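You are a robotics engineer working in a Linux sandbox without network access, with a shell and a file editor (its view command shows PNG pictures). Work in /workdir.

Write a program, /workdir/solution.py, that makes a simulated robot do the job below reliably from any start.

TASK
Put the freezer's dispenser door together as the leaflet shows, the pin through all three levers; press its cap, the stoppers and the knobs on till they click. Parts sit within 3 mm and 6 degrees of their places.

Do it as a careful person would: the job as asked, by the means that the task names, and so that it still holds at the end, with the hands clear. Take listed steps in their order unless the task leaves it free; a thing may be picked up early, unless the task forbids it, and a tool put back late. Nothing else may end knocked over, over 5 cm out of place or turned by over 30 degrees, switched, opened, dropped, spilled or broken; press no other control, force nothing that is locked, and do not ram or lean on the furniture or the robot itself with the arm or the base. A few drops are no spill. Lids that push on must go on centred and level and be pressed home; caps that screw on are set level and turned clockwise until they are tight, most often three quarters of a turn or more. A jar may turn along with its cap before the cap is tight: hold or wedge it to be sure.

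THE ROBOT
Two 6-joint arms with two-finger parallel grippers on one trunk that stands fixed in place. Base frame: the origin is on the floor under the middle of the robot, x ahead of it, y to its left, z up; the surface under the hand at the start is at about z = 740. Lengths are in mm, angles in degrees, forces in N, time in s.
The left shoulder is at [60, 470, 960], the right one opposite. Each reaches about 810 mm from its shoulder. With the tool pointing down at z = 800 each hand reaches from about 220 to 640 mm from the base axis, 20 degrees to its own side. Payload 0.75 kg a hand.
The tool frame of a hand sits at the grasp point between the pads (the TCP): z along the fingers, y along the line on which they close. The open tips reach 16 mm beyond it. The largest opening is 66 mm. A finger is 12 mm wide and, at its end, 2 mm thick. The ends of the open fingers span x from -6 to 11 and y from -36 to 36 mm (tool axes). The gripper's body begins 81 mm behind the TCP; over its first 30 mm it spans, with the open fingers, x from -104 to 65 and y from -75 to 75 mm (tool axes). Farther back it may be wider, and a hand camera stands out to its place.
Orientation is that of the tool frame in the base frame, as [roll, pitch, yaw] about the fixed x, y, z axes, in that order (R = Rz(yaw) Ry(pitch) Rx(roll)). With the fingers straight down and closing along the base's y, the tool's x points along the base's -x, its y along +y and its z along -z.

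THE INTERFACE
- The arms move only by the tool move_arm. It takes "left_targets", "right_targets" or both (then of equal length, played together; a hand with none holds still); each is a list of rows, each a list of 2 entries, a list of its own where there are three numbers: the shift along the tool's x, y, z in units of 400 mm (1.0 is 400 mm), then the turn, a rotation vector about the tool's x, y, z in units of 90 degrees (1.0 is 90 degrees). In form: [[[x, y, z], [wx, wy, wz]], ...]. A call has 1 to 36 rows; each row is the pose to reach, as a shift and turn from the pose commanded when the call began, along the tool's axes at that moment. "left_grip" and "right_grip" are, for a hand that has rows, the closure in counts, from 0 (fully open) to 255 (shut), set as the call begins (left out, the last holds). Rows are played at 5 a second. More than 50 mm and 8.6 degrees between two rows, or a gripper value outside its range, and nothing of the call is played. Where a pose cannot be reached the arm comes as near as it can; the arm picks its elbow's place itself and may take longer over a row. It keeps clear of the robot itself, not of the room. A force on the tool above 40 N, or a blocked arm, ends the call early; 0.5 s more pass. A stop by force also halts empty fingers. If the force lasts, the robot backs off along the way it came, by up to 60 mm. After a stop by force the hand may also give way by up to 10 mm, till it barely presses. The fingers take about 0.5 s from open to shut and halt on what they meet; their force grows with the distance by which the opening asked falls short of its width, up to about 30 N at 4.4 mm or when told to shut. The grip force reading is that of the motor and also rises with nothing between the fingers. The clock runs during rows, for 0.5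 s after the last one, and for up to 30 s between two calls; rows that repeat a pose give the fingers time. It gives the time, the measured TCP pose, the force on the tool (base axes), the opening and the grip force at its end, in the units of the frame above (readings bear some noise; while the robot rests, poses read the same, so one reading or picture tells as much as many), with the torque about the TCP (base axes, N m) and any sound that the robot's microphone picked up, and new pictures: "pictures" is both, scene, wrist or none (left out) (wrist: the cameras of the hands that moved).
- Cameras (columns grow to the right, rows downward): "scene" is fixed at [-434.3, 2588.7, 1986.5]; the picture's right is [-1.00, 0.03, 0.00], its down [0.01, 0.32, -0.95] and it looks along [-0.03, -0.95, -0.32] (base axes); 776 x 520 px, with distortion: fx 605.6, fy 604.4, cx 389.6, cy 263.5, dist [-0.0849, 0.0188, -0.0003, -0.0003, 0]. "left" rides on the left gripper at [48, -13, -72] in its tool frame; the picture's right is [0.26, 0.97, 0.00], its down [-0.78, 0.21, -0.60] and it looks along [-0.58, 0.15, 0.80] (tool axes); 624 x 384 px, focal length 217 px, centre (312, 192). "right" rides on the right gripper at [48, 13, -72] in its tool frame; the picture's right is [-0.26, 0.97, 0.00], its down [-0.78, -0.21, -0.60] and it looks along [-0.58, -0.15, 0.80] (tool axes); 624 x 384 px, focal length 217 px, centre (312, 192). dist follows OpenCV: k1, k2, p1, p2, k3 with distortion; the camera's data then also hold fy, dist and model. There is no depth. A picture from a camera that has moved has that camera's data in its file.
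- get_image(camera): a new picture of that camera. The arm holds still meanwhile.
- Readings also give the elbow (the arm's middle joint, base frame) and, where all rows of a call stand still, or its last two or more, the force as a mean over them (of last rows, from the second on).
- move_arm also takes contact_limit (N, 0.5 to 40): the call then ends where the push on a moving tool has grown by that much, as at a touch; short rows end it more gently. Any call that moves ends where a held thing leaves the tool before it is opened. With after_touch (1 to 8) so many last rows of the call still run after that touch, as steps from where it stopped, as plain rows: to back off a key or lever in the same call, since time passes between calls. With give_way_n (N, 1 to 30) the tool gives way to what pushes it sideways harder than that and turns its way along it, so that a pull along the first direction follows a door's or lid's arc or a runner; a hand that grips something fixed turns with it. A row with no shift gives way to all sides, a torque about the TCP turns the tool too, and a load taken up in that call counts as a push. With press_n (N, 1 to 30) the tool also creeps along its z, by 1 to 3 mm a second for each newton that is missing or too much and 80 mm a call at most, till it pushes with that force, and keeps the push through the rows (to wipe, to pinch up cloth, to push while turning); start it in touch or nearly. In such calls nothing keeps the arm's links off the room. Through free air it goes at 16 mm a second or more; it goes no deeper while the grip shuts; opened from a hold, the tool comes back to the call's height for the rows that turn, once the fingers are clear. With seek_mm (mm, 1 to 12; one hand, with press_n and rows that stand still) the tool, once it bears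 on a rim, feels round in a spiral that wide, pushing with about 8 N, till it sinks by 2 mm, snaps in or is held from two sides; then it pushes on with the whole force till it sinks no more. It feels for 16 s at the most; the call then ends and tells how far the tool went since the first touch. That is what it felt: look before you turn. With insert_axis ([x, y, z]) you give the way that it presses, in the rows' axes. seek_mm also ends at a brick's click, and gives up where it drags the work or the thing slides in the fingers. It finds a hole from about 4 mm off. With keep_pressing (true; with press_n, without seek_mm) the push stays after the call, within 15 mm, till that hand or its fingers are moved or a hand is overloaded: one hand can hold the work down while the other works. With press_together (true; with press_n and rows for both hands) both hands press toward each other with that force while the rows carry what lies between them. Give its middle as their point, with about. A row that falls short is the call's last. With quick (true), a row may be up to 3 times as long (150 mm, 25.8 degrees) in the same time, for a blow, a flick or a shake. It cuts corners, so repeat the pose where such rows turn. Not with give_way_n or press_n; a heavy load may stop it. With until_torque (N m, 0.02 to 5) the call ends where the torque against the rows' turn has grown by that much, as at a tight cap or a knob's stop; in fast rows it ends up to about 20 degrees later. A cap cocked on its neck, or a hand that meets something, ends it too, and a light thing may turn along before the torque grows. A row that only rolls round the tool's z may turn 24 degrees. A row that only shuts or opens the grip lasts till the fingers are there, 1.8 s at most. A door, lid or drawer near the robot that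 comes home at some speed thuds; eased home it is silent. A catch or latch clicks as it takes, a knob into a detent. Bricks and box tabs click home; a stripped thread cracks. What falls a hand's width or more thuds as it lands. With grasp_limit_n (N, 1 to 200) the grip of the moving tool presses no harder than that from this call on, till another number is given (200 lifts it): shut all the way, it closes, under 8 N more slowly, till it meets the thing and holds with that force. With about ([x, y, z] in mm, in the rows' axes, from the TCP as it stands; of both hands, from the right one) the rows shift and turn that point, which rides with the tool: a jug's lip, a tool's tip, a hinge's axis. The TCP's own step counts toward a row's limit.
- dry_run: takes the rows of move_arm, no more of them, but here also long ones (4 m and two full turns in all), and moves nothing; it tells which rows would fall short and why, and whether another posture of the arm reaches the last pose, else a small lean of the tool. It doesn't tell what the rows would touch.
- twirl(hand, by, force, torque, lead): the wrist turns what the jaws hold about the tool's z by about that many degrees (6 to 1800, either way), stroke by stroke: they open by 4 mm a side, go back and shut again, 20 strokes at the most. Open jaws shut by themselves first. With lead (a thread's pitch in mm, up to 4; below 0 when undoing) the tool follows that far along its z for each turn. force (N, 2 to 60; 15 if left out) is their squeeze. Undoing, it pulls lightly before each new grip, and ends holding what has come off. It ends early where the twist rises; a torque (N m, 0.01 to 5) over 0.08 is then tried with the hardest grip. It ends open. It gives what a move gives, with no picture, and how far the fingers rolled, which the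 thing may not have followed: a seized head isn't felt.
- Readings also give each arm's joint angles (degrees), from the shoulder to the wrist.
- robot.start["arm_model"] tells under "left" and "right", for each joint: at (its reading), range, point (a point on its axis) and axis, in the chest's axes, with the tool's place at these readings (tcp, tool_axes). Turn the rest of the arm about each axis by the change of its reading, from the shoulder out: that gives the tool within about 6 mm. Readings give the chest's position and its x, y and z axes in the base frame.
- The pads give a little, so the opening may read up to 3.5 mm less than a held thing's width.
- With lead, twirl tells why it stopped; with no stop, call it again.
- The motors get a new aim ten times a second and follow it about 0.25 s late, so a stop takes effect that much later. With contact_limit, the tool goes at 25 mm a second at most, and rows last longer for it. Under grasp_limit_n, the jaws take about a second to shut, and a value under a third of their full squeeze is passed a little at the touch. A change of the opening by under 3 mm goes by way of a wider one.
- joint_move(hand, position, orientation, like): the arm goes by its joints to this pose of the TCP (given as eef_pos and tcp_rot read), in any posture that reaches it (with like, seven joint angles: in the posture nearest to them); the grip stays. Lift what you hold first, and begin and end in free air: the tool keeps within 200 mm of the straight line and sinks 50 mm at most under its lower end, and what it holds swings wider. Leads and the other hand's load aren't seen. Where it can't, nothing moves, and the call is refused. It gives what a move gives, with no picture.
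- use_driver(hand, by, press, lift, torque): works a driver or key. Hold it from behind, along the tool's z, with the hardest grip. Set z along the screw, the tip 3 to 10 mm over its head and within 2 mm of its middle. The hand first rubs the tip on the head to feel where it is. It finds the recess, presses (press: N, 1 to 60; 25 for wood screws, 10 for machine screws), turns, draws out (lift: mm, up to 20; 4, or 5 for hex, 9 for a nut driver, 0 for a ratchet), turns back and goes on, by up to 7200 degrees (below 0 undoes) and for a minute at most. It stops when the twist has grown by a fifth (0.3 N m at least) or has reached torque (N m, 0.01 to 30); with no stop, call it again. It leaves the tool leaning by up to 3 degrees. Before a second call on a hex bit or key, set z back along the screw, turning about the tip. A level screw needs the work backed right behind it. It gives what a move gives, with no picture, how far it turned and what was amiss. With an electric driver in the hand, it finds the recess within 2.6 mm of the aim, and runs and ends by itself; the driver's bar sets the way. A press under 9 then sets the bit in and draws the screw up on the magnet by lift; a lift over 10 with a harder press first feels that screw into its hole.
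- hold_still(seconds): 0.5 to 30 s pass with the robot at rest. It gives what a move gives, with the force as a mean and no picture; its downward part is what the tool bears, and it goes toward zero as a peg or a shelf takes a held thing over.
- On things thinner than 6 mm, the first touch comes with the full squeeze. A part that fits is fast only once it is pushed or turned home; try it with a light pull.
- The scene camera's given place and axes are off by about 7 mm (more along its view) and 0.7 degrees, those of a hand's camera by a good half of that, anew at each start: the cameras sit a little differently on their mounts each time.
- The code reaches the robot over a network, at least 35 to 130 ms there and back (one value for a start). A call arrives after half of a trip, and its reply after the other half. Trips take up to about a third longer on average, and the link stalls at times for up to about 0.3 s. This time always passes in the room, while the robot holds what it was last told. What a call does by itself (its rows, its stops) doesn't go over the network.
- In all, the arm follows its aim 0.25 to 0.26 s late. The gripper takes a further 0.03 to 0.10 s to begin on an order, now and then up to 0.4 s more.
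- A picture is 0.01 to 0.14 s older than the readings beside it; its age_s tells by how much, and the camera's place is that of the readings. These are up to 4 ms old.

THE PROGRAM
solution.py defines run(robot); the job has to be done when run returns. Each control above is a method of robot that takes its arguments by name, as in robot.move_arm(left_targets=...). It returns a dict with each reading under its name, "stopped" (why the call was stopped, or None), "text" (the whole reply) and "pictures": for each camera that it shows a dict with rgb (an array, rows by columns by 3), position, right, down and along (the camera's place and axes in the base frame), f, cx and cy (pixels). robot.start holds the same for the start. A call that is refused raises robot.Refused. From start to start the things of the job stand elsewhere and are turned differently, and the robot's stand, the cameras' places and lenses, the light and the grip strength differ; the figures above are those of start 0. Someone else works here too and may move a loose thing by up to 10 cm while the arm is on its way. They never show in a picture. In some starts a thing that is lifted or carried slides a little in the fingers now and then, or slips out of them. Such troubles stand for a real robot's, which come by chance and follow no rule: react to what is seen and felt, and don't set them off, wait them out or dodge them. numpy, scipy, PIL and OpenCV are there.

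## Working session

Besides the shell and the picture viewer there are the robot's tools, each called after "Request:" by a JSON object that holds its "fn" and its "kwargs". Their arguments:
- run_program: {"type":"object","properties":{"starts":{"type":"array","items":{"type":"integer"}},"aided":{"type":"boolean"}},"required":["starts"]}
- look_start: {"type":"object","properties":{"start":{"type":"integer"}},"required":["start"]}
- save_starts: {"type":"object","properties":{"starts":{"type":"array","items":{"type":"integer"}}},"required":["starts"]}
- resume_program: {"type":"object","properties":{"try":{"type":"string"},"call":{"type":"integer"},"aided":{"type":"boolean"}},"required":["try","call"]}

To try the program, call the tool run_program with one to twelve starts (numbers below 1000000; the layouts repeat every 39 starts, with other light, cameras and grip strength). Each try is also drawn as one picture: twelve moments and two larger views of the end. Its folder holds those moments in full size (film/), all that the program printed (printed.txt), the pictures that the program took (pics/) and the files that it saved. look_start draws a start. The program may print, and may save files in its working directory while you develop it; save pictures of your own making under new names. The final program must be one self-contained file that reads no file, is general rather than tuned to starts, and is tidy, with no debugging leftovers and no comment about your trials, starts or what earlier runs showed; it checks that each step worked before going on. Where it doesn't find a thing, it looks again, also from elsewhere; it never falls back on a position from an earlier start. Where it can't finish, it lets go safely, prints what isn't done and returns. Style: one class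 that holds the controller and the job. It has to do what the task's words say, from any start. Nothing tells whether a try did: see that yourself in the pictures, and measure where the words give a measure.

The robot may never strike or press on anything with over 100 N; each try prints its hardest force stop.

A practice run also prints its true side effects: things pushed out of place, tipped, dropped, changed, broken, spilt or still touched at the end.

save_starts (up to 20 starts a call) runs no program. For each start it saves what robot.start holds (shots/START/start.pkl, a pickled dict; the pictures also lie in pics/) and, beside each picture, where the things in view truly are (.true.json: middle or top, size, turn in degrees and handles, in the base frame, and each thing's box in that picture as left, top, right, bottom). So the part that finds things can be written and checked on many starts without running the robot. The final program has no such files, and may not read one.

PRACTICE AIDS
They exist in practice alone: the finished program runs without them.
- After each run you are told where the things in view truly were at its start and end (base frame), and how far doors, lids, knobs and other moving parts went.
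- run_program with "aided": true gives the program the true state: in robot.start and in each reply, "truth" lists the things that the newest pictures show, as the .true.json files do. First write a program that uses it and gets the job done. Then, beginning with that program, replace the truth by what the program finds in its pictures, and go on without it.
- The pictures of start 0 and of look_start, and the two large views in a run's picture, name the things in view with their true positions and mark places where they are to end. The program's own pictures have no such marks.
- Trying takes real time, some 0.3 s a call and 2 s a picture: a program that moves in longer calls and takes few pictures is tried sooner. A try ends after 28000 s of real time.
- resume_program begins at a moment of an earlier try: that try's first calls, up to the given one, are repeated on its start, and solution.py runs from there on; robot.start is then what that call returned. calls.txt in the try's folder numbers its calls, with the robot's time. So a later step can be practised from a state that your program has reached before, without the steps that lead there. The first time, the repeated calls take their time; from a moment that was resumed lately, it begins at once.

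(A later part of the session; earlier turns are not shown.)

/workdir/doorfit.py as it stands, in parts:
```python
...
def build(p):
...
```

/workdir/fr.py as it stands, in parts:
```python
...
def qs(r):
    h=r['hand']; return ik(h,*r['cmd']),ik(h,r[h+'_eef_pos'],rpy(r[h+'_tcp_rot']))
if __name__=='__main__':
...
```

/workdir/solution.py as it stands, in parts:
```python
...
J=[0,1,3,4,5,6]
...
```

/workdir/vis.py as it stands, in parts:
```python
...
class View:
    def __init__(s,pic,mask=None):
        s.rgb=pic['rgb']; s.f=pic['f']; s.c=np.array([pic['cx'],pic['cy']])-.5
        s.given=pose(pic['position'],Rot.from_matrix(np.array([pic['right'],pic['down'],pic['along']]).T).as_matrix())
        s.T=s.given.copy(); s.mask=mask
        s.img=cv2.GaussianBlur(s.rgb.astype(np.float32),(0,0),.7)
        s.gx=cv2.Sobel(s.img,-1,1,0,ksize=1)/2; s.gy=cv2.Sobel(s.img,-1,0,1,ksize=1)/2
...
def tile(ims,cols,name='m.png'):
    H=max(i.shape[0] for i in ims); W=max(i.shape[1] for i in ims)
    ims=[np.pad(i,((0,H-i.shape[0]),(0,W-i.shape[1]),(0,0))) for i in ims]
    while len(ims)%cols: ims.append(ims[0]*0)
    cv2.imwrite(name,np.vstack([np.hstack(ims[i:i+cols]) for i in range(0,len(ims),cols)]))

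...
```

View /workdir/m.png

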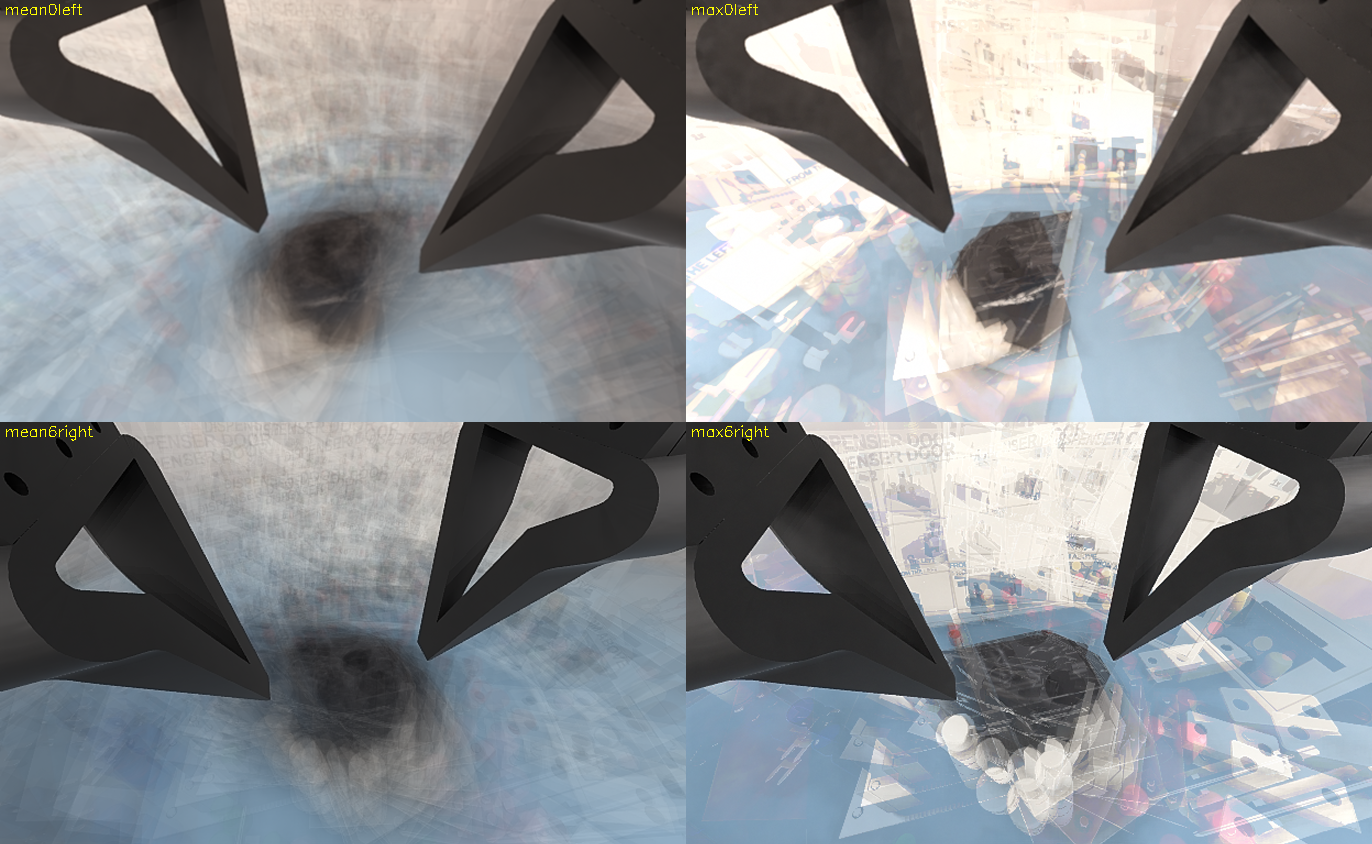

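```bash
cd /workdir && cat > t.py <<'E'
from vis import *
for s in range(0,16):
    S=pickle.load(open(f'shots/{s}/start.pkl','rb'))
    h='left'; im=S['pictures'][h]['rgb'][::-1,::-1].astype(float).mean(2)
    for y in (60,):
        row=im[y]; g=np.diff(row); x=max(range(190,260),key=lambda i:g[i]); print(s,h,row[x-5:x+7].round())
E
python3 t.py
```

```text
0 left [ 41.  41.  41.  41.  42.  93. 174. 224. 232. 228. 226. 226.]
1 left [ 35.  34.  34.  33.  33.  45.  99. 149. 168. 169. 167. 166.]
2 left [ 33.  33.  32.  32.  30.  54. 123. 172. 171. 167. 168. 166.]
3 left [ 32.  32.  32.  33.  25.  48. 168. 169. 161. 162. 162. 161.]
4 left [ 38.  38.  39.  38.  32.  57. 159. 186. 181. 179. 179. 181.]
5 left [ 29.  30.  31.  32.  28.  27. 118. 179. 165. 164. 164. 165.]
6 left [ 36.  37.  37.  36.  33.  48. 121. 170. 165. 162. 164. 162.]
7 left [ 28.  28.  29.  28.  18.  76. 177. 169. 162. 161. 160. 159.]
8 left [ 34.  32.  33.  33.  28.  56. 121. 160. 162. 159. 159. 159.]
9 left [ 29.  31.  31.  29.  32.  91. 153. 161. 155. 154. 153. 152.]
10 left [ 42.  42.  42.  43.  35.  58. 184. 167. 162. 163. 163. 163.]
11 left [ 26.  26.  25.  26.  24.  40. 101. 157. 165. 160. 159. 157.]
12 left [ 35.  37.  35.  36.  31.  64. 145. 197. 197. 191. 186. 184.]
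13 left [ 34.  33.  33.  35.  31.  39. 100. 146. 141. 139. 138. 136.]
14 left [ 29.  29.  29.  30.  24.  62. 183. 166. 159. 160. 161. 159.]
15 left [ 29.  30.  30.  29.  28.  50. 108. 159. 172. 170. 169. 169.]
```

```bash
cd /workdir && python3 - <<'E'
import pickle,cv2,numpy as np
from vis import tile
L=pickle.load(open('/workdir/runs/007_start0/log.pkl','rb'))
def up(i,b,sc):
    r=L[i]; im=r['pictures'][r['hand']]['rgb'][::-1,::-1,::-1][b[1]:b[3],b[0]:b[2]]
    im=(255*(im/255.)**.6).astype(np.uint8)
    return cv2.resize(im,None,fx=sc,fy=sc,interpolation=cv2.INTER_CUBIC)
tile([up(101,(260,130,520,384),3),up(107,(220,130,480,384),3),up(92,(200,130,460,384),3),up(113,(180,130,440,384),3)],2)
E
```

```text
(no output)
```

View /workdir/m.png

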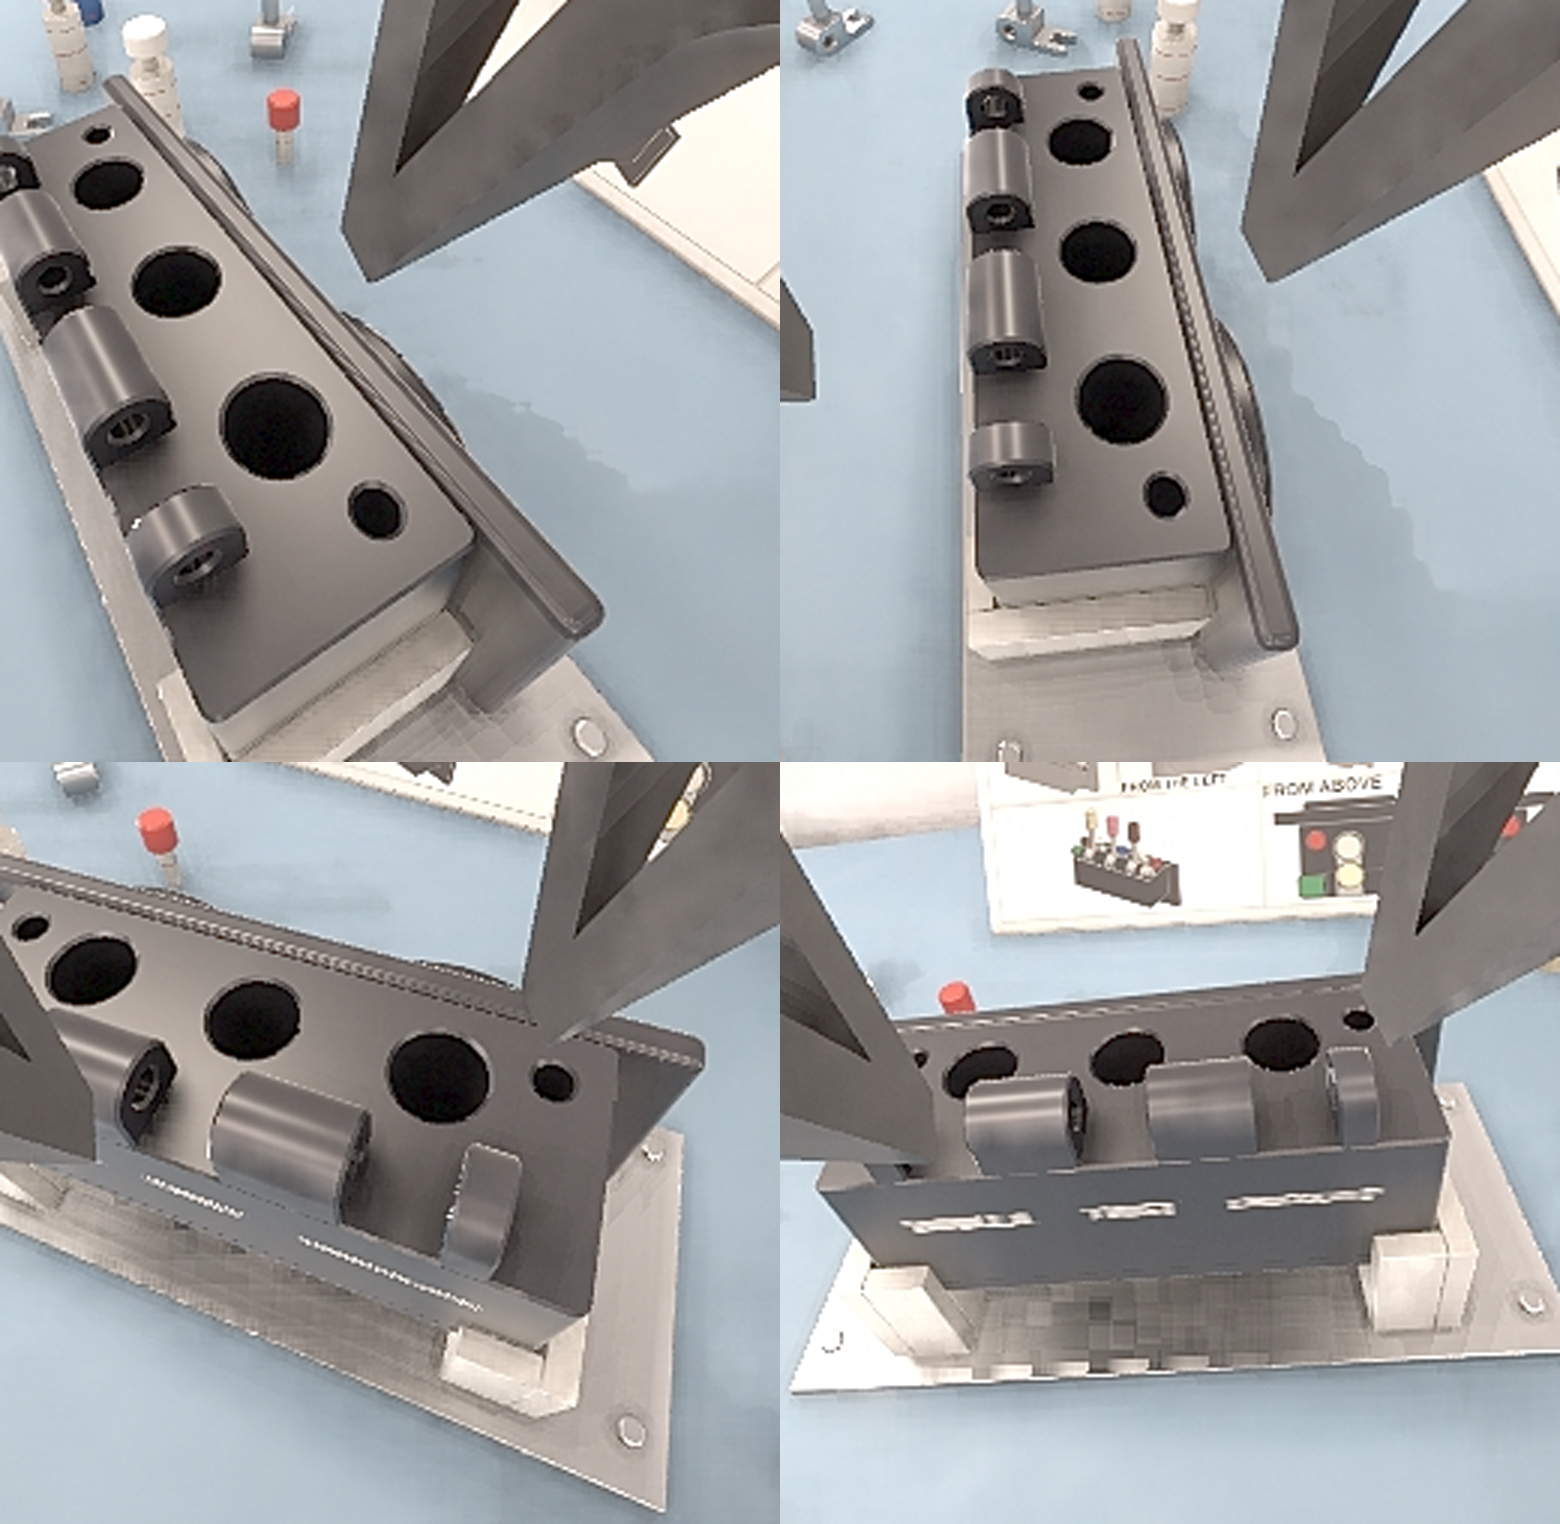

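```bash
mkdir -p /workdir/src && cd /workdir && cat > src/a_geo.py <<'E'
import itertools
from types import SimpleNamespace as Record

import cv2
import numpy as np
from scipy.optimize import least_squares
from scipy.spatial.transform import Rotation

# Lengths are in mm, angles in degrees, poses are 4 x 4 matrices.
HANDS = ("left", "right")
SIDE = {"left": 1, "right": -1}
TABLE = 740.0
EYE = X, Y, Z = np.eye(3)


# ---------------------------------------------------------------- poses

def norm(v):
    return np.linalg.norm(v, axis=-1)


def unit(v):
    return np.asarray(v, float) / (norm(v)[..., None] + 1e-12)


def pose(place=(0, 0, 0), turn=(0, 0, 0)):
    """The pose with this place and this rotation vector."""
    T = np.eye(4)
    T[:3, :3] = cv2.Rodrigues(np.radians(np.asarray(turn, float)))[0]
    T[:3, 3] = place
    return T


def spin(turn):
    return pose(turn=turn)


def step(six):
    return pose(six[:3], six[3:])


def offset(T):
    """The six numbers that step() turns into this pose."""
    return np.r_[T[:3, 3], Rotation.from_matrix(T[:3, :3]).as_rotvec(degrees=True)]


def inv(T):
    back = np.eye(4)
    back[:3, :3] = T[:3, :3].T
    back[:3, 3] = -T[:3, 3] @ T[:3, :3]
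    return back


def apply(T, points):
    return np.asarray(points, float) @ T[:3, :3].T + T[:3, 3]


def between(a, b):
    """The angle between two directions."""
    return np.degrees(np.arccos(np.clip(unit(a) @ unit(b), -1, 1)))


def swing(a, b):
    """The smallest rotation that takes direction a to direction b."""
    return spin(unit(np.cross(a, b)) * between(a, b))


def bearing(v):
    return np.degrees(np.arctan2(v[1], v[0]))


def leaning(place, heading, tilt):
    """A tool that points down, leaning toward the heading, with its camera underneath."""
    return pose(place, Z * heading) @ spin(Y * (180 - tilt))


# ---------------------------------------------------------------- the arm

UPPER_ARM, FOREARM, HAND = (59.55, 0, 300.0), 300.0, 199.7
JOINT_RANGE = np.array([(-170, 170), (-95, 68), (17, 165), (-165, 165), (6, 121), (-168, 168)], float)


def shoulder(hand):
    return np.array([60.0, 470.0 * SIDE[hand], 960.0])


def joint_frames(hand, q):
    """The frames of the six joints and, last, of the tool."""
    links = (shoulder(hand), (0, 0, 0), UPPER_ARM, Z * FOREARM, (0, 0, 0), (0, 0, 0))
    frames = [np.eye(4)]
    for link, axis, angle in zip(links, (Z, Y, Y, Z, Y, Z), q):
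        frames.append(frames[-1] @ pose(link, axis * angle))
    return frames[1:] + [frames[-1] @ pose(Z * HAND)]


def forward(hand, q):
    return joint_frames(hand, q)[-1]


def jacobian(hand, q):
    """Shift (mm) and turn (radians) of the tool for a radian of each joint, in base axes."""
    *joints, tool = joint_frames(hand, q)
    axes = np.array([T[:3, k] for T, k in zip(joints, (2, 1, 1, 2, 1, 2))])
    return np.vstack([np.cross(axes, [tool[:3, 3] - T[:3, 3] for T in joints]).T, axes.T])


def inverse(hand, T):
    """Joint angles for a tool pose; out of reach they are those of the stretched arm."""
    wrist = T[:3, 3] - T[:3, 2] * HAND - shoulder(hand)
    upper, span = np.hypot(UPPER_ARM[0], UPPER_ARM[2]), norm(wrist)
    crank = np.degrees(np.arctan2(UPPER_ARM[0], UPPER_ARM[2]))
    bend, lift = np.degrees(np.arccos(np.clip([(span**2 - upper**2 - FOREARM**2) / (2 * upper * FOREARM),
                                               (span**2 + upper**2 - FOREARM**2) / (2 * upper * span)], -1, 1)))
    q = [bearing(wrist), between(wrist, Z) - lift - crank, bend + crank]
    M = (spin(Z * q[0]) @ spin(Y * (q[1] + q[2])))[:3, :3].T @ T[:3, :3]
    return np.r_[q, bearing(M[:, 2]), between(M[:, 2], Z), bearing((-M[2, 0], M[2, 1]))]


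def joint_margin(q):
    return min((q - JOINT_RANGE[:, 0]).min(), (JOINT_RANGE[:, 1] - q).min())
E
cat > src/b_shape.py <<'E'


# ---------------------------------------------------------------- shapes

def new_shape():
    """A shape is a set of edge samples, for finding it in pictures, and of solids (boxes and rods)."""
    return Record(edges=np.zeros((0, 14)), boxes=[], rods=[])


def add_edge(shape, points, tangent, normal, arc=0.7, radius=0, crease=False, dark=False, weight=1):
    """An edge shows where the sight line grazes it within arc (a cosine) of its normal; a crease shows from in
    front too. A dark edge is darker inside than outside."""
    columns = [np.broadcast_to(v, (len(points), 3)) for v in (points, tangent, normal)]
    columns += [np.broadcast_to(v, len(points)) for v in (arc, radius, crease, dark, weight)]
    shape.edges = np.vstack([shape.edges, np.column_stack(columns)])


def spaced(a, b, gap):
    count = max(2, int(norm(np.subtract(b, a)) / gap))
    return a + np.outer((np.arange(count) + 0.5) / count, np.subtract(b, a))


def add_line(shape, a, b, normal, gap=3, **kind):
    add_edge(shape, spaced(a, b, gap), unit(np.subtract(b, a)), unit(normal), **kind)


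def add_ring(shape, centre, axis, radius, slope, span=(0, 360), **kind):
    """A round edge; slope is its normal as (outward, along the axis)."""
    count = int(np.clip(3 * radius, 12, 36) * (span[1] - span[0]) / 360)
    angles = np.radians(span[0] + (span[1] - span[0]) * (np.arange(count) + 0.5) / count)
    out = np.outer(np.cos(angles), EYE[axis - 2]) + np.outer(np.sin(angles), EYE[axis - 1])
    add_edge(shape, centre + out * radius, np.cross(EYE[axis], out), unit(out * slope[0] + EYE[axis] * slope[1]), **kind)


def add_lathe(shape, profile, centre=(0, 0, 0), axis=2, gap=1.5):
    """A turned body; the profile lists (radius, height) from the bottom's rim to the top's."""
    corners = np.array([(0, profile[0][1]), *profile, (0, profile[-1][1])], float)
    ways = unit(np.diff(corners, axis=0))
    normals, along = ways[:, ::-1] * (1, -1), EYE[axis]
    for k in range(1, len(corners) - 1):
        (r0, h0), (r1, h1) = corners[k], corners[k + 1]
        if h1 - h0 > 2.5:
            r, h = spaced(corners[k], corners[k + 1], gap).T
            for sign in (1, -1):
                add_edge(shape, centre + np.outer(h, along), sign * along, along * (r0 - r1) / (h1 - h0), -2, r)
        if h1 > h0:
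            shape.rods.append((np.array(centre, float), axis, min(r0, r1), h0 - 0.36, h1 + 0.36))
        if normals[k - 1] @ ways[k] < -0.02:
            slope = unit(normals[k - 1] + normals[k])
            arc = slope @ normals[k]
            add_ring(shape, centre + along * h0, axis, r0, slope, arc=arc, crease=arc < 0.8, weight=min(1, r0 / 7))


def add_box(shape, a, b, without=(), radius=0, gap=3, **kind):
    """A box between two corners; without names the faces, as (axis, sign), whose edges are left out."""
    low, high = np.minimum(a, b).astype(float), np.maximum(a, b).astype(float)
    shape.boxes.append((low, high, radius))
    for k, u, v in itertools.product(range(3), (-1, 1), (-1, 1)):
        i, j = (k + 1) % 3, (k + 2) % 3
        if (i, u) not in without and (j, v) not in without:
            normal = EYE[i] * u + EYE[j] * v
            start = np.where(normal > 0, high - radius, low + radius)
            add_line(shape, start, np.where(EYE[k] > 0, high - radius, start), normal, gap, radius=radius, **kind)


def outline(shape, eye):
    """Where the edges are as seen from the eye, their outward normals, which of them show and which are dark."""
    points, tangent, normal = shape.edges[:, :3], shape.edges[:, 3:6], shape.edges[:, 6:9]
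    arc, radius, crease, dark = shape.edges[:, 9:13].T
    sight = eye - points
    across = sight - tangent * (sight * tangent).sum(1)[:, None]
    distance, across = norm(across) + 1e-9, unit(across)
    mantle = arc < -1
    out = np.cross(tangent, across)
    out[~mantle] *= np.sign((out * normal).sum(1))[~mantle, None]
    back = np.clip((radius - mantle * (normal * sight).sum(1)) / distance, -1, 1)[:, None]
    out = out * np.sqrt(1 - back**2) + across * back
    grazed = mantle | ((out * normal).sum(1) > arc)
    faced = (crease > 0) & ~grazed & ((across * normal).sum(1) > 0)
    out[faced] = normal[faced]
    return points + out * radius[:, None], out, grazed | faced, dark * grazed


def hides(shape, eye, points, shrink):
    """Which of the points lie behind the shape's solids."""
    rays = points - eye
    rays[np.abs(rays) < 1e-6] = 1e-6
    hidden = np.zeros(len(points), bool)
    for low, high, radius in shape.boxes:
        inset = shrink + 0.35 * radius
        a, b = (low + inset - eye) / rays, (high - inset - eye) / rays
        hidden |= np.minimum(a, b).max(1).clip(0) < np.maximum(a, b).min(1).clip(max=1)
    for centre, axis, radius, h0, h1 in shape.rods:
        origin, flat = eye - centre, 1 - EYE[axis]
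        square, dot = rays**2 @ flat, rays @ (origin * flat)
        root = np.sqrt(np.maximum(dot**2 - square * (origin**2 @ flat - (radius - shrink)**2), 0))
        a, b = (h0 + shrink - origin[axis]) / rays[:, axis], (h1 - shrink - origin[axis]) / rays[:, axis]
        hidden |= (np.maximum((-dot - root) / square, np.minimum(a, b)).clip(0)
                   < np.minimum((-dot + root) / square, np.maximum(a, b)).clip(max=1))
    return hidden


def clearance(shape, points):
    """The distance of each point from the shape's solids; below 0 inside."""
    gaps = [np.abs(points - (low + high) / 2) - (high - low) / 2 for low, high, _ in shape.boxes]
    for centre, axis, radius, h0, h1 in shape.rods:
        local = points - centre
        gaps.append(np.column_stack([norm(local * (1 - EYE[axis])) - radius,
                                     np.abs(local[:, axis] - (h0 + h1) / 2) - (h1 - h0) / 2]))
    return np.min([norm(gap.clip(0)) + gap.max(1).clip(max=0) for gap in gaps], axis=0)
E
cat > src/d_see.py <<'E'


# ---------------------------------------------------------------- pictures

def new_view(picture, camera, mask):
    """A picture made ready for edge fitting, with the camera's pose and the pixels that the hand covers."""
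    image = cv2.GaussianBlur(picture["rgb"].astype(np.float32), (0, 0), 0.7)
    return Record(image=image, camera=camera, mask=mask, f=picture["f"],
                  centre=np.array([picture["cx"], picture["cy"]]) - 0.5, field=None,
                  dx=cv2.Sobel(image, -1, 1, 0, ksize=1) / 2, dy=cv2.Sobel(image, -1, 0, 1, ksize=1) / 2)


def project(view, points):
    """The pixels of points given in the camera's frame."""
    return points[..., :2] / np.maximum(points[..., 2:], 1e-3) * view.f + view.centre


def uncovered(view, pixels):
    column, row = np.moveaxis(pixels.clip(-1, 9999).round().astype(int), -1, 0)
    height, width = view.mask.shape
    inside = (column > 2) & (column < width - 3) & (row > 2) & (row < height - 3)
    return inside & ~view.mask[row * inside, column * inside]


def sample(image, pixels, how=cv2.INTER_LINEAR):
    return cv2.remap(image, pixels.astype(np.float32), None, how, borderMode=cv2.BORDER_REPLICATE)


def visible(view, shape, T, others=()):
    """The shape's edge samples that show in the view, with how their pixels move under a step() of the shape."""
    seen = inv(view.camera) @ T
    eye = inv(seen)[:3, 3]
    points, out, shows, dark = outline(shape, eye)
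    local = apply(seen, points)
    index = np.flatnonzero(shows & (local[:, 2] > 15) & uncovered(view, project(view, local)))
    index = index[~hides(shape, eye, points[index], 0.35)]
    for other, where in others:
        back = inv(where) @ view.camera
        index = index[~hides(other, back[:3, 3], apply(back, local[index]), -0.5)]
    local, points = local[index], points[index]
    depth = local[:, 2, None, None]
    shift = view.f / depth * (seen[:2, :3] - local[:, :2, None] / depth * seen[2, :3])
    tangent = np.einsum("nij,nj->ni", shift, shape.edges[index, 3:6])
    normal = unit(tangent)[:, ::-1] * (1, -1)
    normal[np.einsum("ni,nij,nj->n", normal, shift, out[index]) < 0] *= -1
    return Record(index=index, pixel=project(view, local), normal=normal, dark=dark[index],
                  weight=shape.edges[index, 13] * np.minimum(1, norm(tangent)),
                  motion=np.concatenate([shift, np.radians(np.cross(points[:, None], shift))], axis=2))


def edge_strength(across, along, image):
    """Near 1 for a clear edge of the direction asked for, near 0 for none."""
    contrast = np.maximum(norm(across) - 1.5 * norm(along) - 1, 0) / (0.5 * image.mean(-1) + 25)
    return contrast / (contrast + 0.12)


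def match_edges(view, edges, sigma):
    """For each edge sample, how far along its normal the picture's edge lies and how sure that is."""
    reach = int(2.5 * sigma + 1)
    steps = np.arange(-reach - 0.5, reach + 0.6, 0.5)
    pixels = edges.pixel[:, None] + steps[:, None] * edges.normal[:, None]
    dx, dy, image = (sample(layer, pixels, cv2.INTER_CUBIC) for layer in (view.dx, view.dy, view.image))
    nx, ny = edges.normal.T[..., None, None]
    across = dx * nx + dy * ny
    strength = edge_strength(across, dy * nx - dx * ny, image) * (across.sum(2) * edges.dark[:, None] >= 0)
    size = norm(across)
    before, here, after = size[:, :-2], size[:, 1:-1], size[:, 2:]
    miss = steps[1:-1] + (0.25 * (before - after) / np.minimum(before - 2 * here + after, -1e-6)).clip(-0.5, 0.5)
    weight = strength[:, 1:-1] * (here >= before) * (here > after) * np.exp(-miss**2 / (2 * sigma**2))
    total = weight.sum(1)
    return (weight * miss).sum(1) / (total + 1e-9), total / (total + 0.25)


def refine(views, shape, T, guess, prior, others=(), sigmas=(2.5, 2, 1.5, 1.2, 1, 0.8, 0.7, 0.7)):
    """Moves the pose T until the shape's edges lie on those of the views; prior is what is known about the guess."""
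    for sigma in sigmas:
        information, pull, found, total = np.zeros((6, 6)), np.zeros(6), 0.0, 0.0
        for view in views:
            edges = visible(view, shape, T, others)
            if len(edges.index):
                miss, sure = match_edges(view, edges, sigma)
                rows = np.einsum("ni,nij->nj", edges.normal, edges.motion)
                weight = sure * edges.weight / 2
                information += rows.T @ (rows * weight[:, None])
                pull += rows.T @ (weight * miss)
                found, total = found + sure @ edges.weight, total + edges.weight.sum()
        T = T @ step(np.linalg.solve(information + prior, pull + prior @ offset(inv(T) @ guess)))
    moved = offset(inv(guess) @ T)
    return Record(pose=T, information=information, score=found / (total + 5), seen=total, surprise=moved @ prior @ moved)


def edge_field(view):
    """Blurred edge strength for sixteen directions of the step from dark to light, for rough searches."""
    if view.field is None:
        layers = []
        for angle in np.radians(np.arange(16) * 22.5):
            across = view.dx * float(np.cos(angle)) + view.dy * float(np.sin(angle))
            along = view.dy * float(np.cos(angle)) - view.dx * float(np.sin(angle))
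            strength = edge_strength(across, along, view.image) * (across.sum(2) > 0)
            strength[view.mask] = 0.15
            layers.append(cv2.GaussianBlur(cv2.dilate(strength, np.ones((3, 3))), (0, 0), 1.5))
        view.field = (np.array(layers) * 255).astype(np.uint8)
    return view.field


def locate(views, shape, guess, spread, others=(), tries=4):
    """The pose near the guess (spread: covariance, or six deviations) in which the shape best fits the views."""
    covariance = np.diag(np.square(spread, dtype=float)) if np.ndim(spread) == 1 else spread
    prior, root = np.linalg.inv(covariance), np.linalg.cholesky(covariance)
    random, starts = np.random.default_rng(0), []

    def merit(about, steps):
        total, weights = np.zeros(len(steps)), 1e-9
        for view in views:
            edges = visible(view, shape, about, others)
            some = slice(None, None, len(edges.index) // 160 + 1)
            field = edge_field(view)
            column, row = (edges.pixel[some, :, None] + edges.motion[some] @ steps.T).round().astype(int).swapaxes(0, 1)
            at = row.clip(0, field.shape[1] - 1), column.clip(0, field.shape[2] - 1)
            way = np.round(bearing(edges.normal[some].T) / 22.5).astype(int)[:, None]
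            values = np.maximum(field[(way % 16, *at)], field[((way + 8) % 16, *at)] * (edges.dark[some, None] == 0))
            total, weights = total + edges.weight[some] @ values / 255, weights + edges.weight[some].sum()
        return total / weights

    if tries:
        steps = 1.3 * random.standard_normal((4000, 6)) @ root.T
        for share in (0.4, 0.2, 0.1):
            best = steps[np.argsort(-merit(guess, steps))[:60]]
            steps = np.vstack([best, best.repeat(30, 0) + share * random.standard_normal((1800, 6)) @ root.T])
        steps = steps[np.argsort(-merit(guess, steps))]
        while len(steps) and len(starts) < tries:
            starts.append(guess @ step(steps[0]))
            steps = steps[norm(np.linalg.solve(root, (steps - steps[0]).T).T) > 1]
    fits = [refine(views, shape, T, guess, prior, others) for T in [guess] + starts]
    return max(fits, key=lambda fit: fit.score - 0.002 * fit.surprise)
E
cat > dev.py <<'E'
import pickle,glob,sys,time
for _f in sorted(glob.glob('/workdir/src/[a-d]_*.py')): exec(compile(open(_f).read(),_f,'exec'))
np.set_printoptions(suppress=True,linewidth=200,precision=2)
def read_pose(r,h):
    T=pose(r[h+'_eef_pos']); T[:3,:3]=Rotation.from_euler('xyz',r[h+'_tcp_rot'],degrees=True).as_matrix(); return T
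def given(pic):
    T=pose(pic['position']); T[:3,:3]=Rotation.from_matrix(np.array([pic['right'],pic['down'],pic['along']]).T).as_matrix(); return T
def draw(view,items,sc=2,box=None,mask=False,gamma=.7):
    im=cv2.resize(np.clip(getattr(view,'rgb',view.image),0,255).astype(np.uint8)[:,:,::-1],None,fx=sc,fy=sc,interpolation=cv2.INTER_CUBIC)
    im=(255*(im/255.)**gamma).astype(np.uint8)
    for k,(sh,T) in enumerate(items):
        e=visible(view,sh,T,[o for j,o in enumerate(items) if j!=k])
        for p in e.pixel: cv2.circle(im,tuple(((p+.5)*sc*16-8).astype(int)),10,[(0,255,0),(0,0,255),(0,255,255),(255,0,255)][k%4],-1,cv2.LINE_AA,4)
    if mask: cv2.drawContours(im,cv2.findContours(cv2.resize(view.mask.astype(np.uint8),im.shape[1::-1],interpolation=0),cv2.RETR_LIST,1)[0],-1,(255,0,255),1)
    im=cv2.rotate(im,cv2.ROTATE_180)
    return im if box is None else im[int(box[1]*sc):int(box[3]*sc),int(box[0]*sc):int(box[2]*sc)]
def tile(ims,cols,name='/workdir/m.png'):
    H=max(i.shape[0] for i in ims); W=max(i.shape[1] for i in ims)
    ims=[np.pad(i,((0,H-i.shape[0]),(0,W-i.shape[1]),(0,0))) for i in ims]
    while len(ims)%cols: ims.append(ims[0]*0)
    cv2.imwrite(name,np.vstack([np.hstack(ims[i:i+cols]) for i in range(0,len(ims),cols)]))
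def label(im,t):
    im=im.copy(); cv2.putText(im,t,(4,14),0,.5,(0,0,0),3); cv2.putText(im,t,(4,14),0,.5,(0,255,255),1); return im
def bundle(build,P,free,views,Ts,sigs=(1.5,1,.7,.7),prior=(.01,)*6,psig=3.,eps=.05,groups=None):
    """shape parameters + one pose per group of views; build(P,view)"""
    P=dict(P); Ts=[T.copy() for T in Ts]; P0=dict(P); T0=[T.copy() for T in Ts]; m=len(free); N=m+6*len(Ts); groups=groups or list(range(len(views)))
    for sig in sigs:
        for it in range(2):
            H=np.zeros((N,N)); g=np.zeros(N); stat=[]; cache={}
            for j,v in zip(groups,views):
                key=getattr(v,'key',0)
                if key not in cache: cache[key]=build(P,key),[build({**P,k:P[k]+eps},key) for k in free]
                sh,alt=cache[key]; T=Ts[j]; e=visible(v,sh,T)
                if len(e.index)<5: continue
                miss,w=match_edges(v,e,sig); sure=w; w=w*e.weight; S=inv(v.camera)@T; eye=inv(S)[:3,3]; J=np.zeros((len(miss),N))
                for k,a in enumerate(alt):
                    if len(a.edges)==len(sh.edges): J[:,k]=np.clip(((project(v,apply(S,outline(a,eye)[0][e.index]))-e.pixel)*e.normal).sum(1)/eps,-10,10)
                J[:,m+6*j:m+6*j+6]=np.einsum('ni,nij->nj',e.normal,e.motion)
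                H+=J.T@(J*w[:,None]); g+=J.T@(w*miss); stat.append((len(w),w.sum()/e.weight.sum(),np.sqrt((w*miss**2).sum()/w.sum())))
            pw=np.r_[np.full(m,1/psig**2),np.tile(prior,len(Ts))]
            x0=np.r_[[P0[k]-P[k] for k in free],np.concatenate([offset(inv(T)@t0) for T,t0 in zip(Ts,T0)])]
            d=np.linalg.solve(H+np.diag(pw),g+pw*x0)
            for k,x in zip(free,d): P[k]+=x
            Ts=[T@step(d[m+6*j:][:6]) for j,T in enumerate(Ts)]
    return P,Ts,np.array(stat)
E
cat > ff.py <<'E'
from dev import *
FP=dict(xa=-1.6,xb=8.3,y0=.0,t=1.8,xc=-27.2,yc=7.1,xd=20.6,ydi=3.25,yd=28,xd1=20.1)
def fingers(p,w):
    g=Record(**p); s=new_shape()
    for k in (-1,1):
        V=lambda x,y,z: np.array([x,k*(w/2+y),z],float)
        A0,B0,B1=V(g.xa,g.y0,16),V(g.xb,g.y0,16),V(g.xb,g.y0+g.t,16)
        C0,D0,D1=V(g.xc,g.yc,-56),V(g.xd,g.ydi,-43),V(g.xd1,g.yd,-43)
        inner,far,near,outer,tip=np.array([0,-k,0.]),unit([-1,0,.3]),unit([1,0,.21]),unit([0,k,.44]),Z
        for a,b,n1,n2,n in ((A0,A0+(C0-A0)*.75,inner,far,40),(B0,B0+(D0-B0)*.75,inner,near,30),(B1,B1+(D1-B1)*.6,near,outer,30),(A0,B0,inner,tip,8),(B0,B1,near,tip,2)):
            N=unit(n1+n2); add_line(s,a,b,N,gap=norm(b-a)/(n+.5),dark=True,arc=N@n1)
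    return s
NOMASK=np.zeros((384,624),bool)
if __name__=='__main__':
    out={}; ims=[]
    for s in range(12):
        S=pickle.load(open(f'shots/{s}/start.pkl','rb'))
        for h in HANDS:
            pic=S['pictures'][h]; M=inv(read_pose(S,h))@given(pic); v=new_view(pic,M,NOMASK); t=time.time()
            f=locate([v],fingers(FP,S[h+'_grip_width']),np.eye(4),[3,3,3,.5,.5,.5])
            print(s,h,offset(f.pose),round(f.score,2),round(time.time()-t,2))
            if s<6: ims.append(draw(v,[(fingers(FP,66),f.pose)],.8,(0,0,624,280)))
    tile(ims,3)
E
python3 ff.py
```

```text
0 left [-0.39  2.14 -3.43 -0.23 -0.17  0.42] 0.54 0.35
0 right [ 3.06  3.07 -0.87  0.14  0.19 -0.14] 0.53 0.33
1 left [ 2.57  1.38  1.96 -0.1   0.08  0.32] 0.65 0.31
1 right [-1.78  3.71 -0.77 -0.23  0.09 -0.11] 0.62 0.29
2 left [ 4.41  2.05 -2.89 -0.13  0.11  0.42] 0.61 0.31
2 right [ 4.76  2.92 -6.99 -0.09  0.01 -0.56] 0.64 0.31
3 left [-1.39 -3.3  -2.05  0.29 -0.22  0.12] 0.64 0.33
3 right [ 2.91  2.64 -2.75 -0.15  0.12 -0.32] 0.64 0.31
4 left [-2.44  0.88  1.14 -0.13 -0.04 -0.17] 0.68 0.32
4 right [-7.04 -1.14 -0.64  0.27 -0.1  -0.51] 0.59 0.3
5 left [-0.53  1.68  0.97  0.06  0.14 -0.19] 0.62 0.29
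5 right [ 0.22  1.23 -0.2   0.05 -0.04  0.04] 0.66 0.31
6 left [ 0.5   0.91 -0.46  0.19  0.21 -0.2 ] 0.52 0.32
6 right [-0.97 -2.64  1.28  0.49  0.11  0.02] 0.67 0.33
7 left [ 4.2  -6.15 -1.83  0.17  0.02  0.  ] 0.53 0.33
7 right [ 2.3  -2.58  0.1   0.32  0.18  0.02] 0.64 0.32
8 left [ 4.07  3.36  2.9   0.06 -0.06  0.23] 0.51 0.31
8 right [-2.29 -3.6  -2.6  -0.02  0.    0.17] 0.6 0.32
9 left [ 0.02  3.26  1.56 -0.23 -0.08  0.15] 0.63 0.32
9 right [ 4.43  1.71 -1.77 -0.03  0.   -0.29] 0.67 0.3
10 left [-0.98 -2.22 -2.33  0.04  0.05  0.26] 0.65 0.31
10 right [-9.29 -1.4   5.32  0.39  0.   -0.28] 0.52 0.33
11 left [-2.2  -2.18 -3.74  0.15  0.07  0.28] 0.52 0.32
11 right [-0.19 -2.13 -1.55  0.09  0.42  0.27] 0.62 0.3
```

View /workdir/m.png

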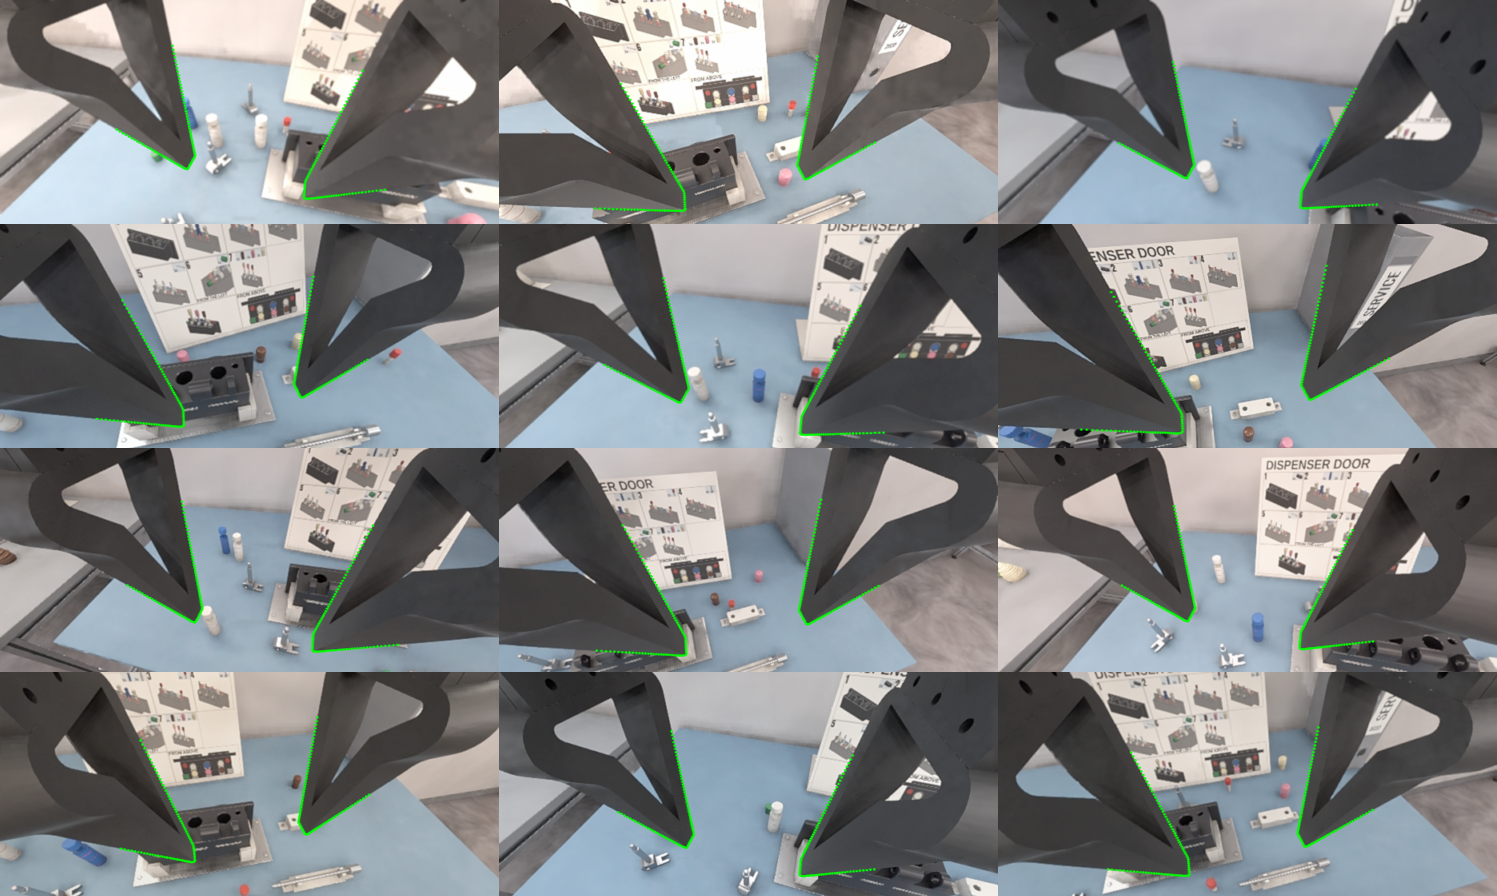

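```bash
cd /workdir && cat > t.py <<'E'
from ff import *
views=[];Ts=[];G=[]
L=pickle.load(open('runs/006_start0/log.pkl','rb'))
for s in range(30):
    S=pickle.load(open(f'shots/{s}/start.pkl','rb'))
    for h in HANDS:
        pic=S['pictures'][h]; M=inv(read_pose(S,h))@given(pic); v=new_view(pic,M,NOMASK); v.key=66.
        f=locate([v],fingers(FP,66),np.eye(4),[3,3,3,.4,.4,.4]); v.field=None; views.append(v); G.append(len(Ts)); Ts.append(f.pose)
        if s==0 and h=='right':
            for i in range(43,48):
                v=new_view(L[i]['pictures'][h],M,NOMASK); v.key=L[i]['right_grip_width']; print(v.key); views.append(v); G.append(len(Ts)-1)
P,Ts,st=bundle(fingers,FP,list(FP),views,Ts,sigs=(2,1.5,1,.7),prior=(.1,.1,.1,10,10,10),groups=G)
print({k:round(float(v),2) for k,v in P.items()},st.mean(0),st[2:7]); D=np.array([offset(inv(T)) for T in Ts]); print(D.mean(0),D.std(0))
pickle.dump(P,open('fp.pkl','wb'))
a=np.radians(np.arange(0,360,30))
HULLS=[[(-1.8,0,16),(8.4,0,16),(-1.8,2,16),(8.4,2,16),(-28,7,-56),(-28,22,-56),(20.6,3,-43),(20.6,28.5,-43),(0,4,-64),(0,28,-64)],
  [(18+11*np.cos(t),y,-53+11*np.sin(t)) for t in a for y in (3,29)],
  [(x,y,z) for x in (-30,20) for y in (3,24) for z in (-54,-70)]]
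def fmask(v,T,w,grow=3):
    m=np.zeros((384,624),np.uint8)
    for k in (-1,1):
        for V in HULLS:
            Xc=apply(inv(v.camera)@T,(np.array(V)+[0,w/2,0])*[1,k,1]); Xc[:,2]=np.maximum(Xc[:,2],2)
            cv2.fillConvexPoly(m,cv2.convexHull(project(v,Xc).round().astype(np.int32)),1)
    return cv2.dilate(m,np.ones((2*grow+1,2*grow+1),np.uint8))>0
ims=[]
for j in (0,2,4,6,10,11,14,26):
    v=views[j]; v.mask=fmask(v,Ts[G[j]],v.key,1); ims.append(draw(v,[],1,(0,0,624,300),mask=True))
tile(ims,2)
E
python3 t.py
```

```text
14.0
26.9
40.0
53.0
66.0
{'xa': -1.53, 'xb': 8.3, 'y0': 0.01, 't': 1.73, 'xc': -27.16, 'yc': 7.03, 'xd': 20.6, 'ydi': 3.25, 'yd': 27.66, 'xd1': 20.23} [159.88   0.63   0.18] [[152.     0.73   0.19]
 [160.     0.74   0.23]
 [160.     0.72   0.13]
 [160.     0.65   0.17]
 [160.     0.67   0.17]]
[-0.33 -0.08  1.01 -0.05 -0.05 -0.07] [3.25 2.5  3.53 0.22 0.21 0.37]
```

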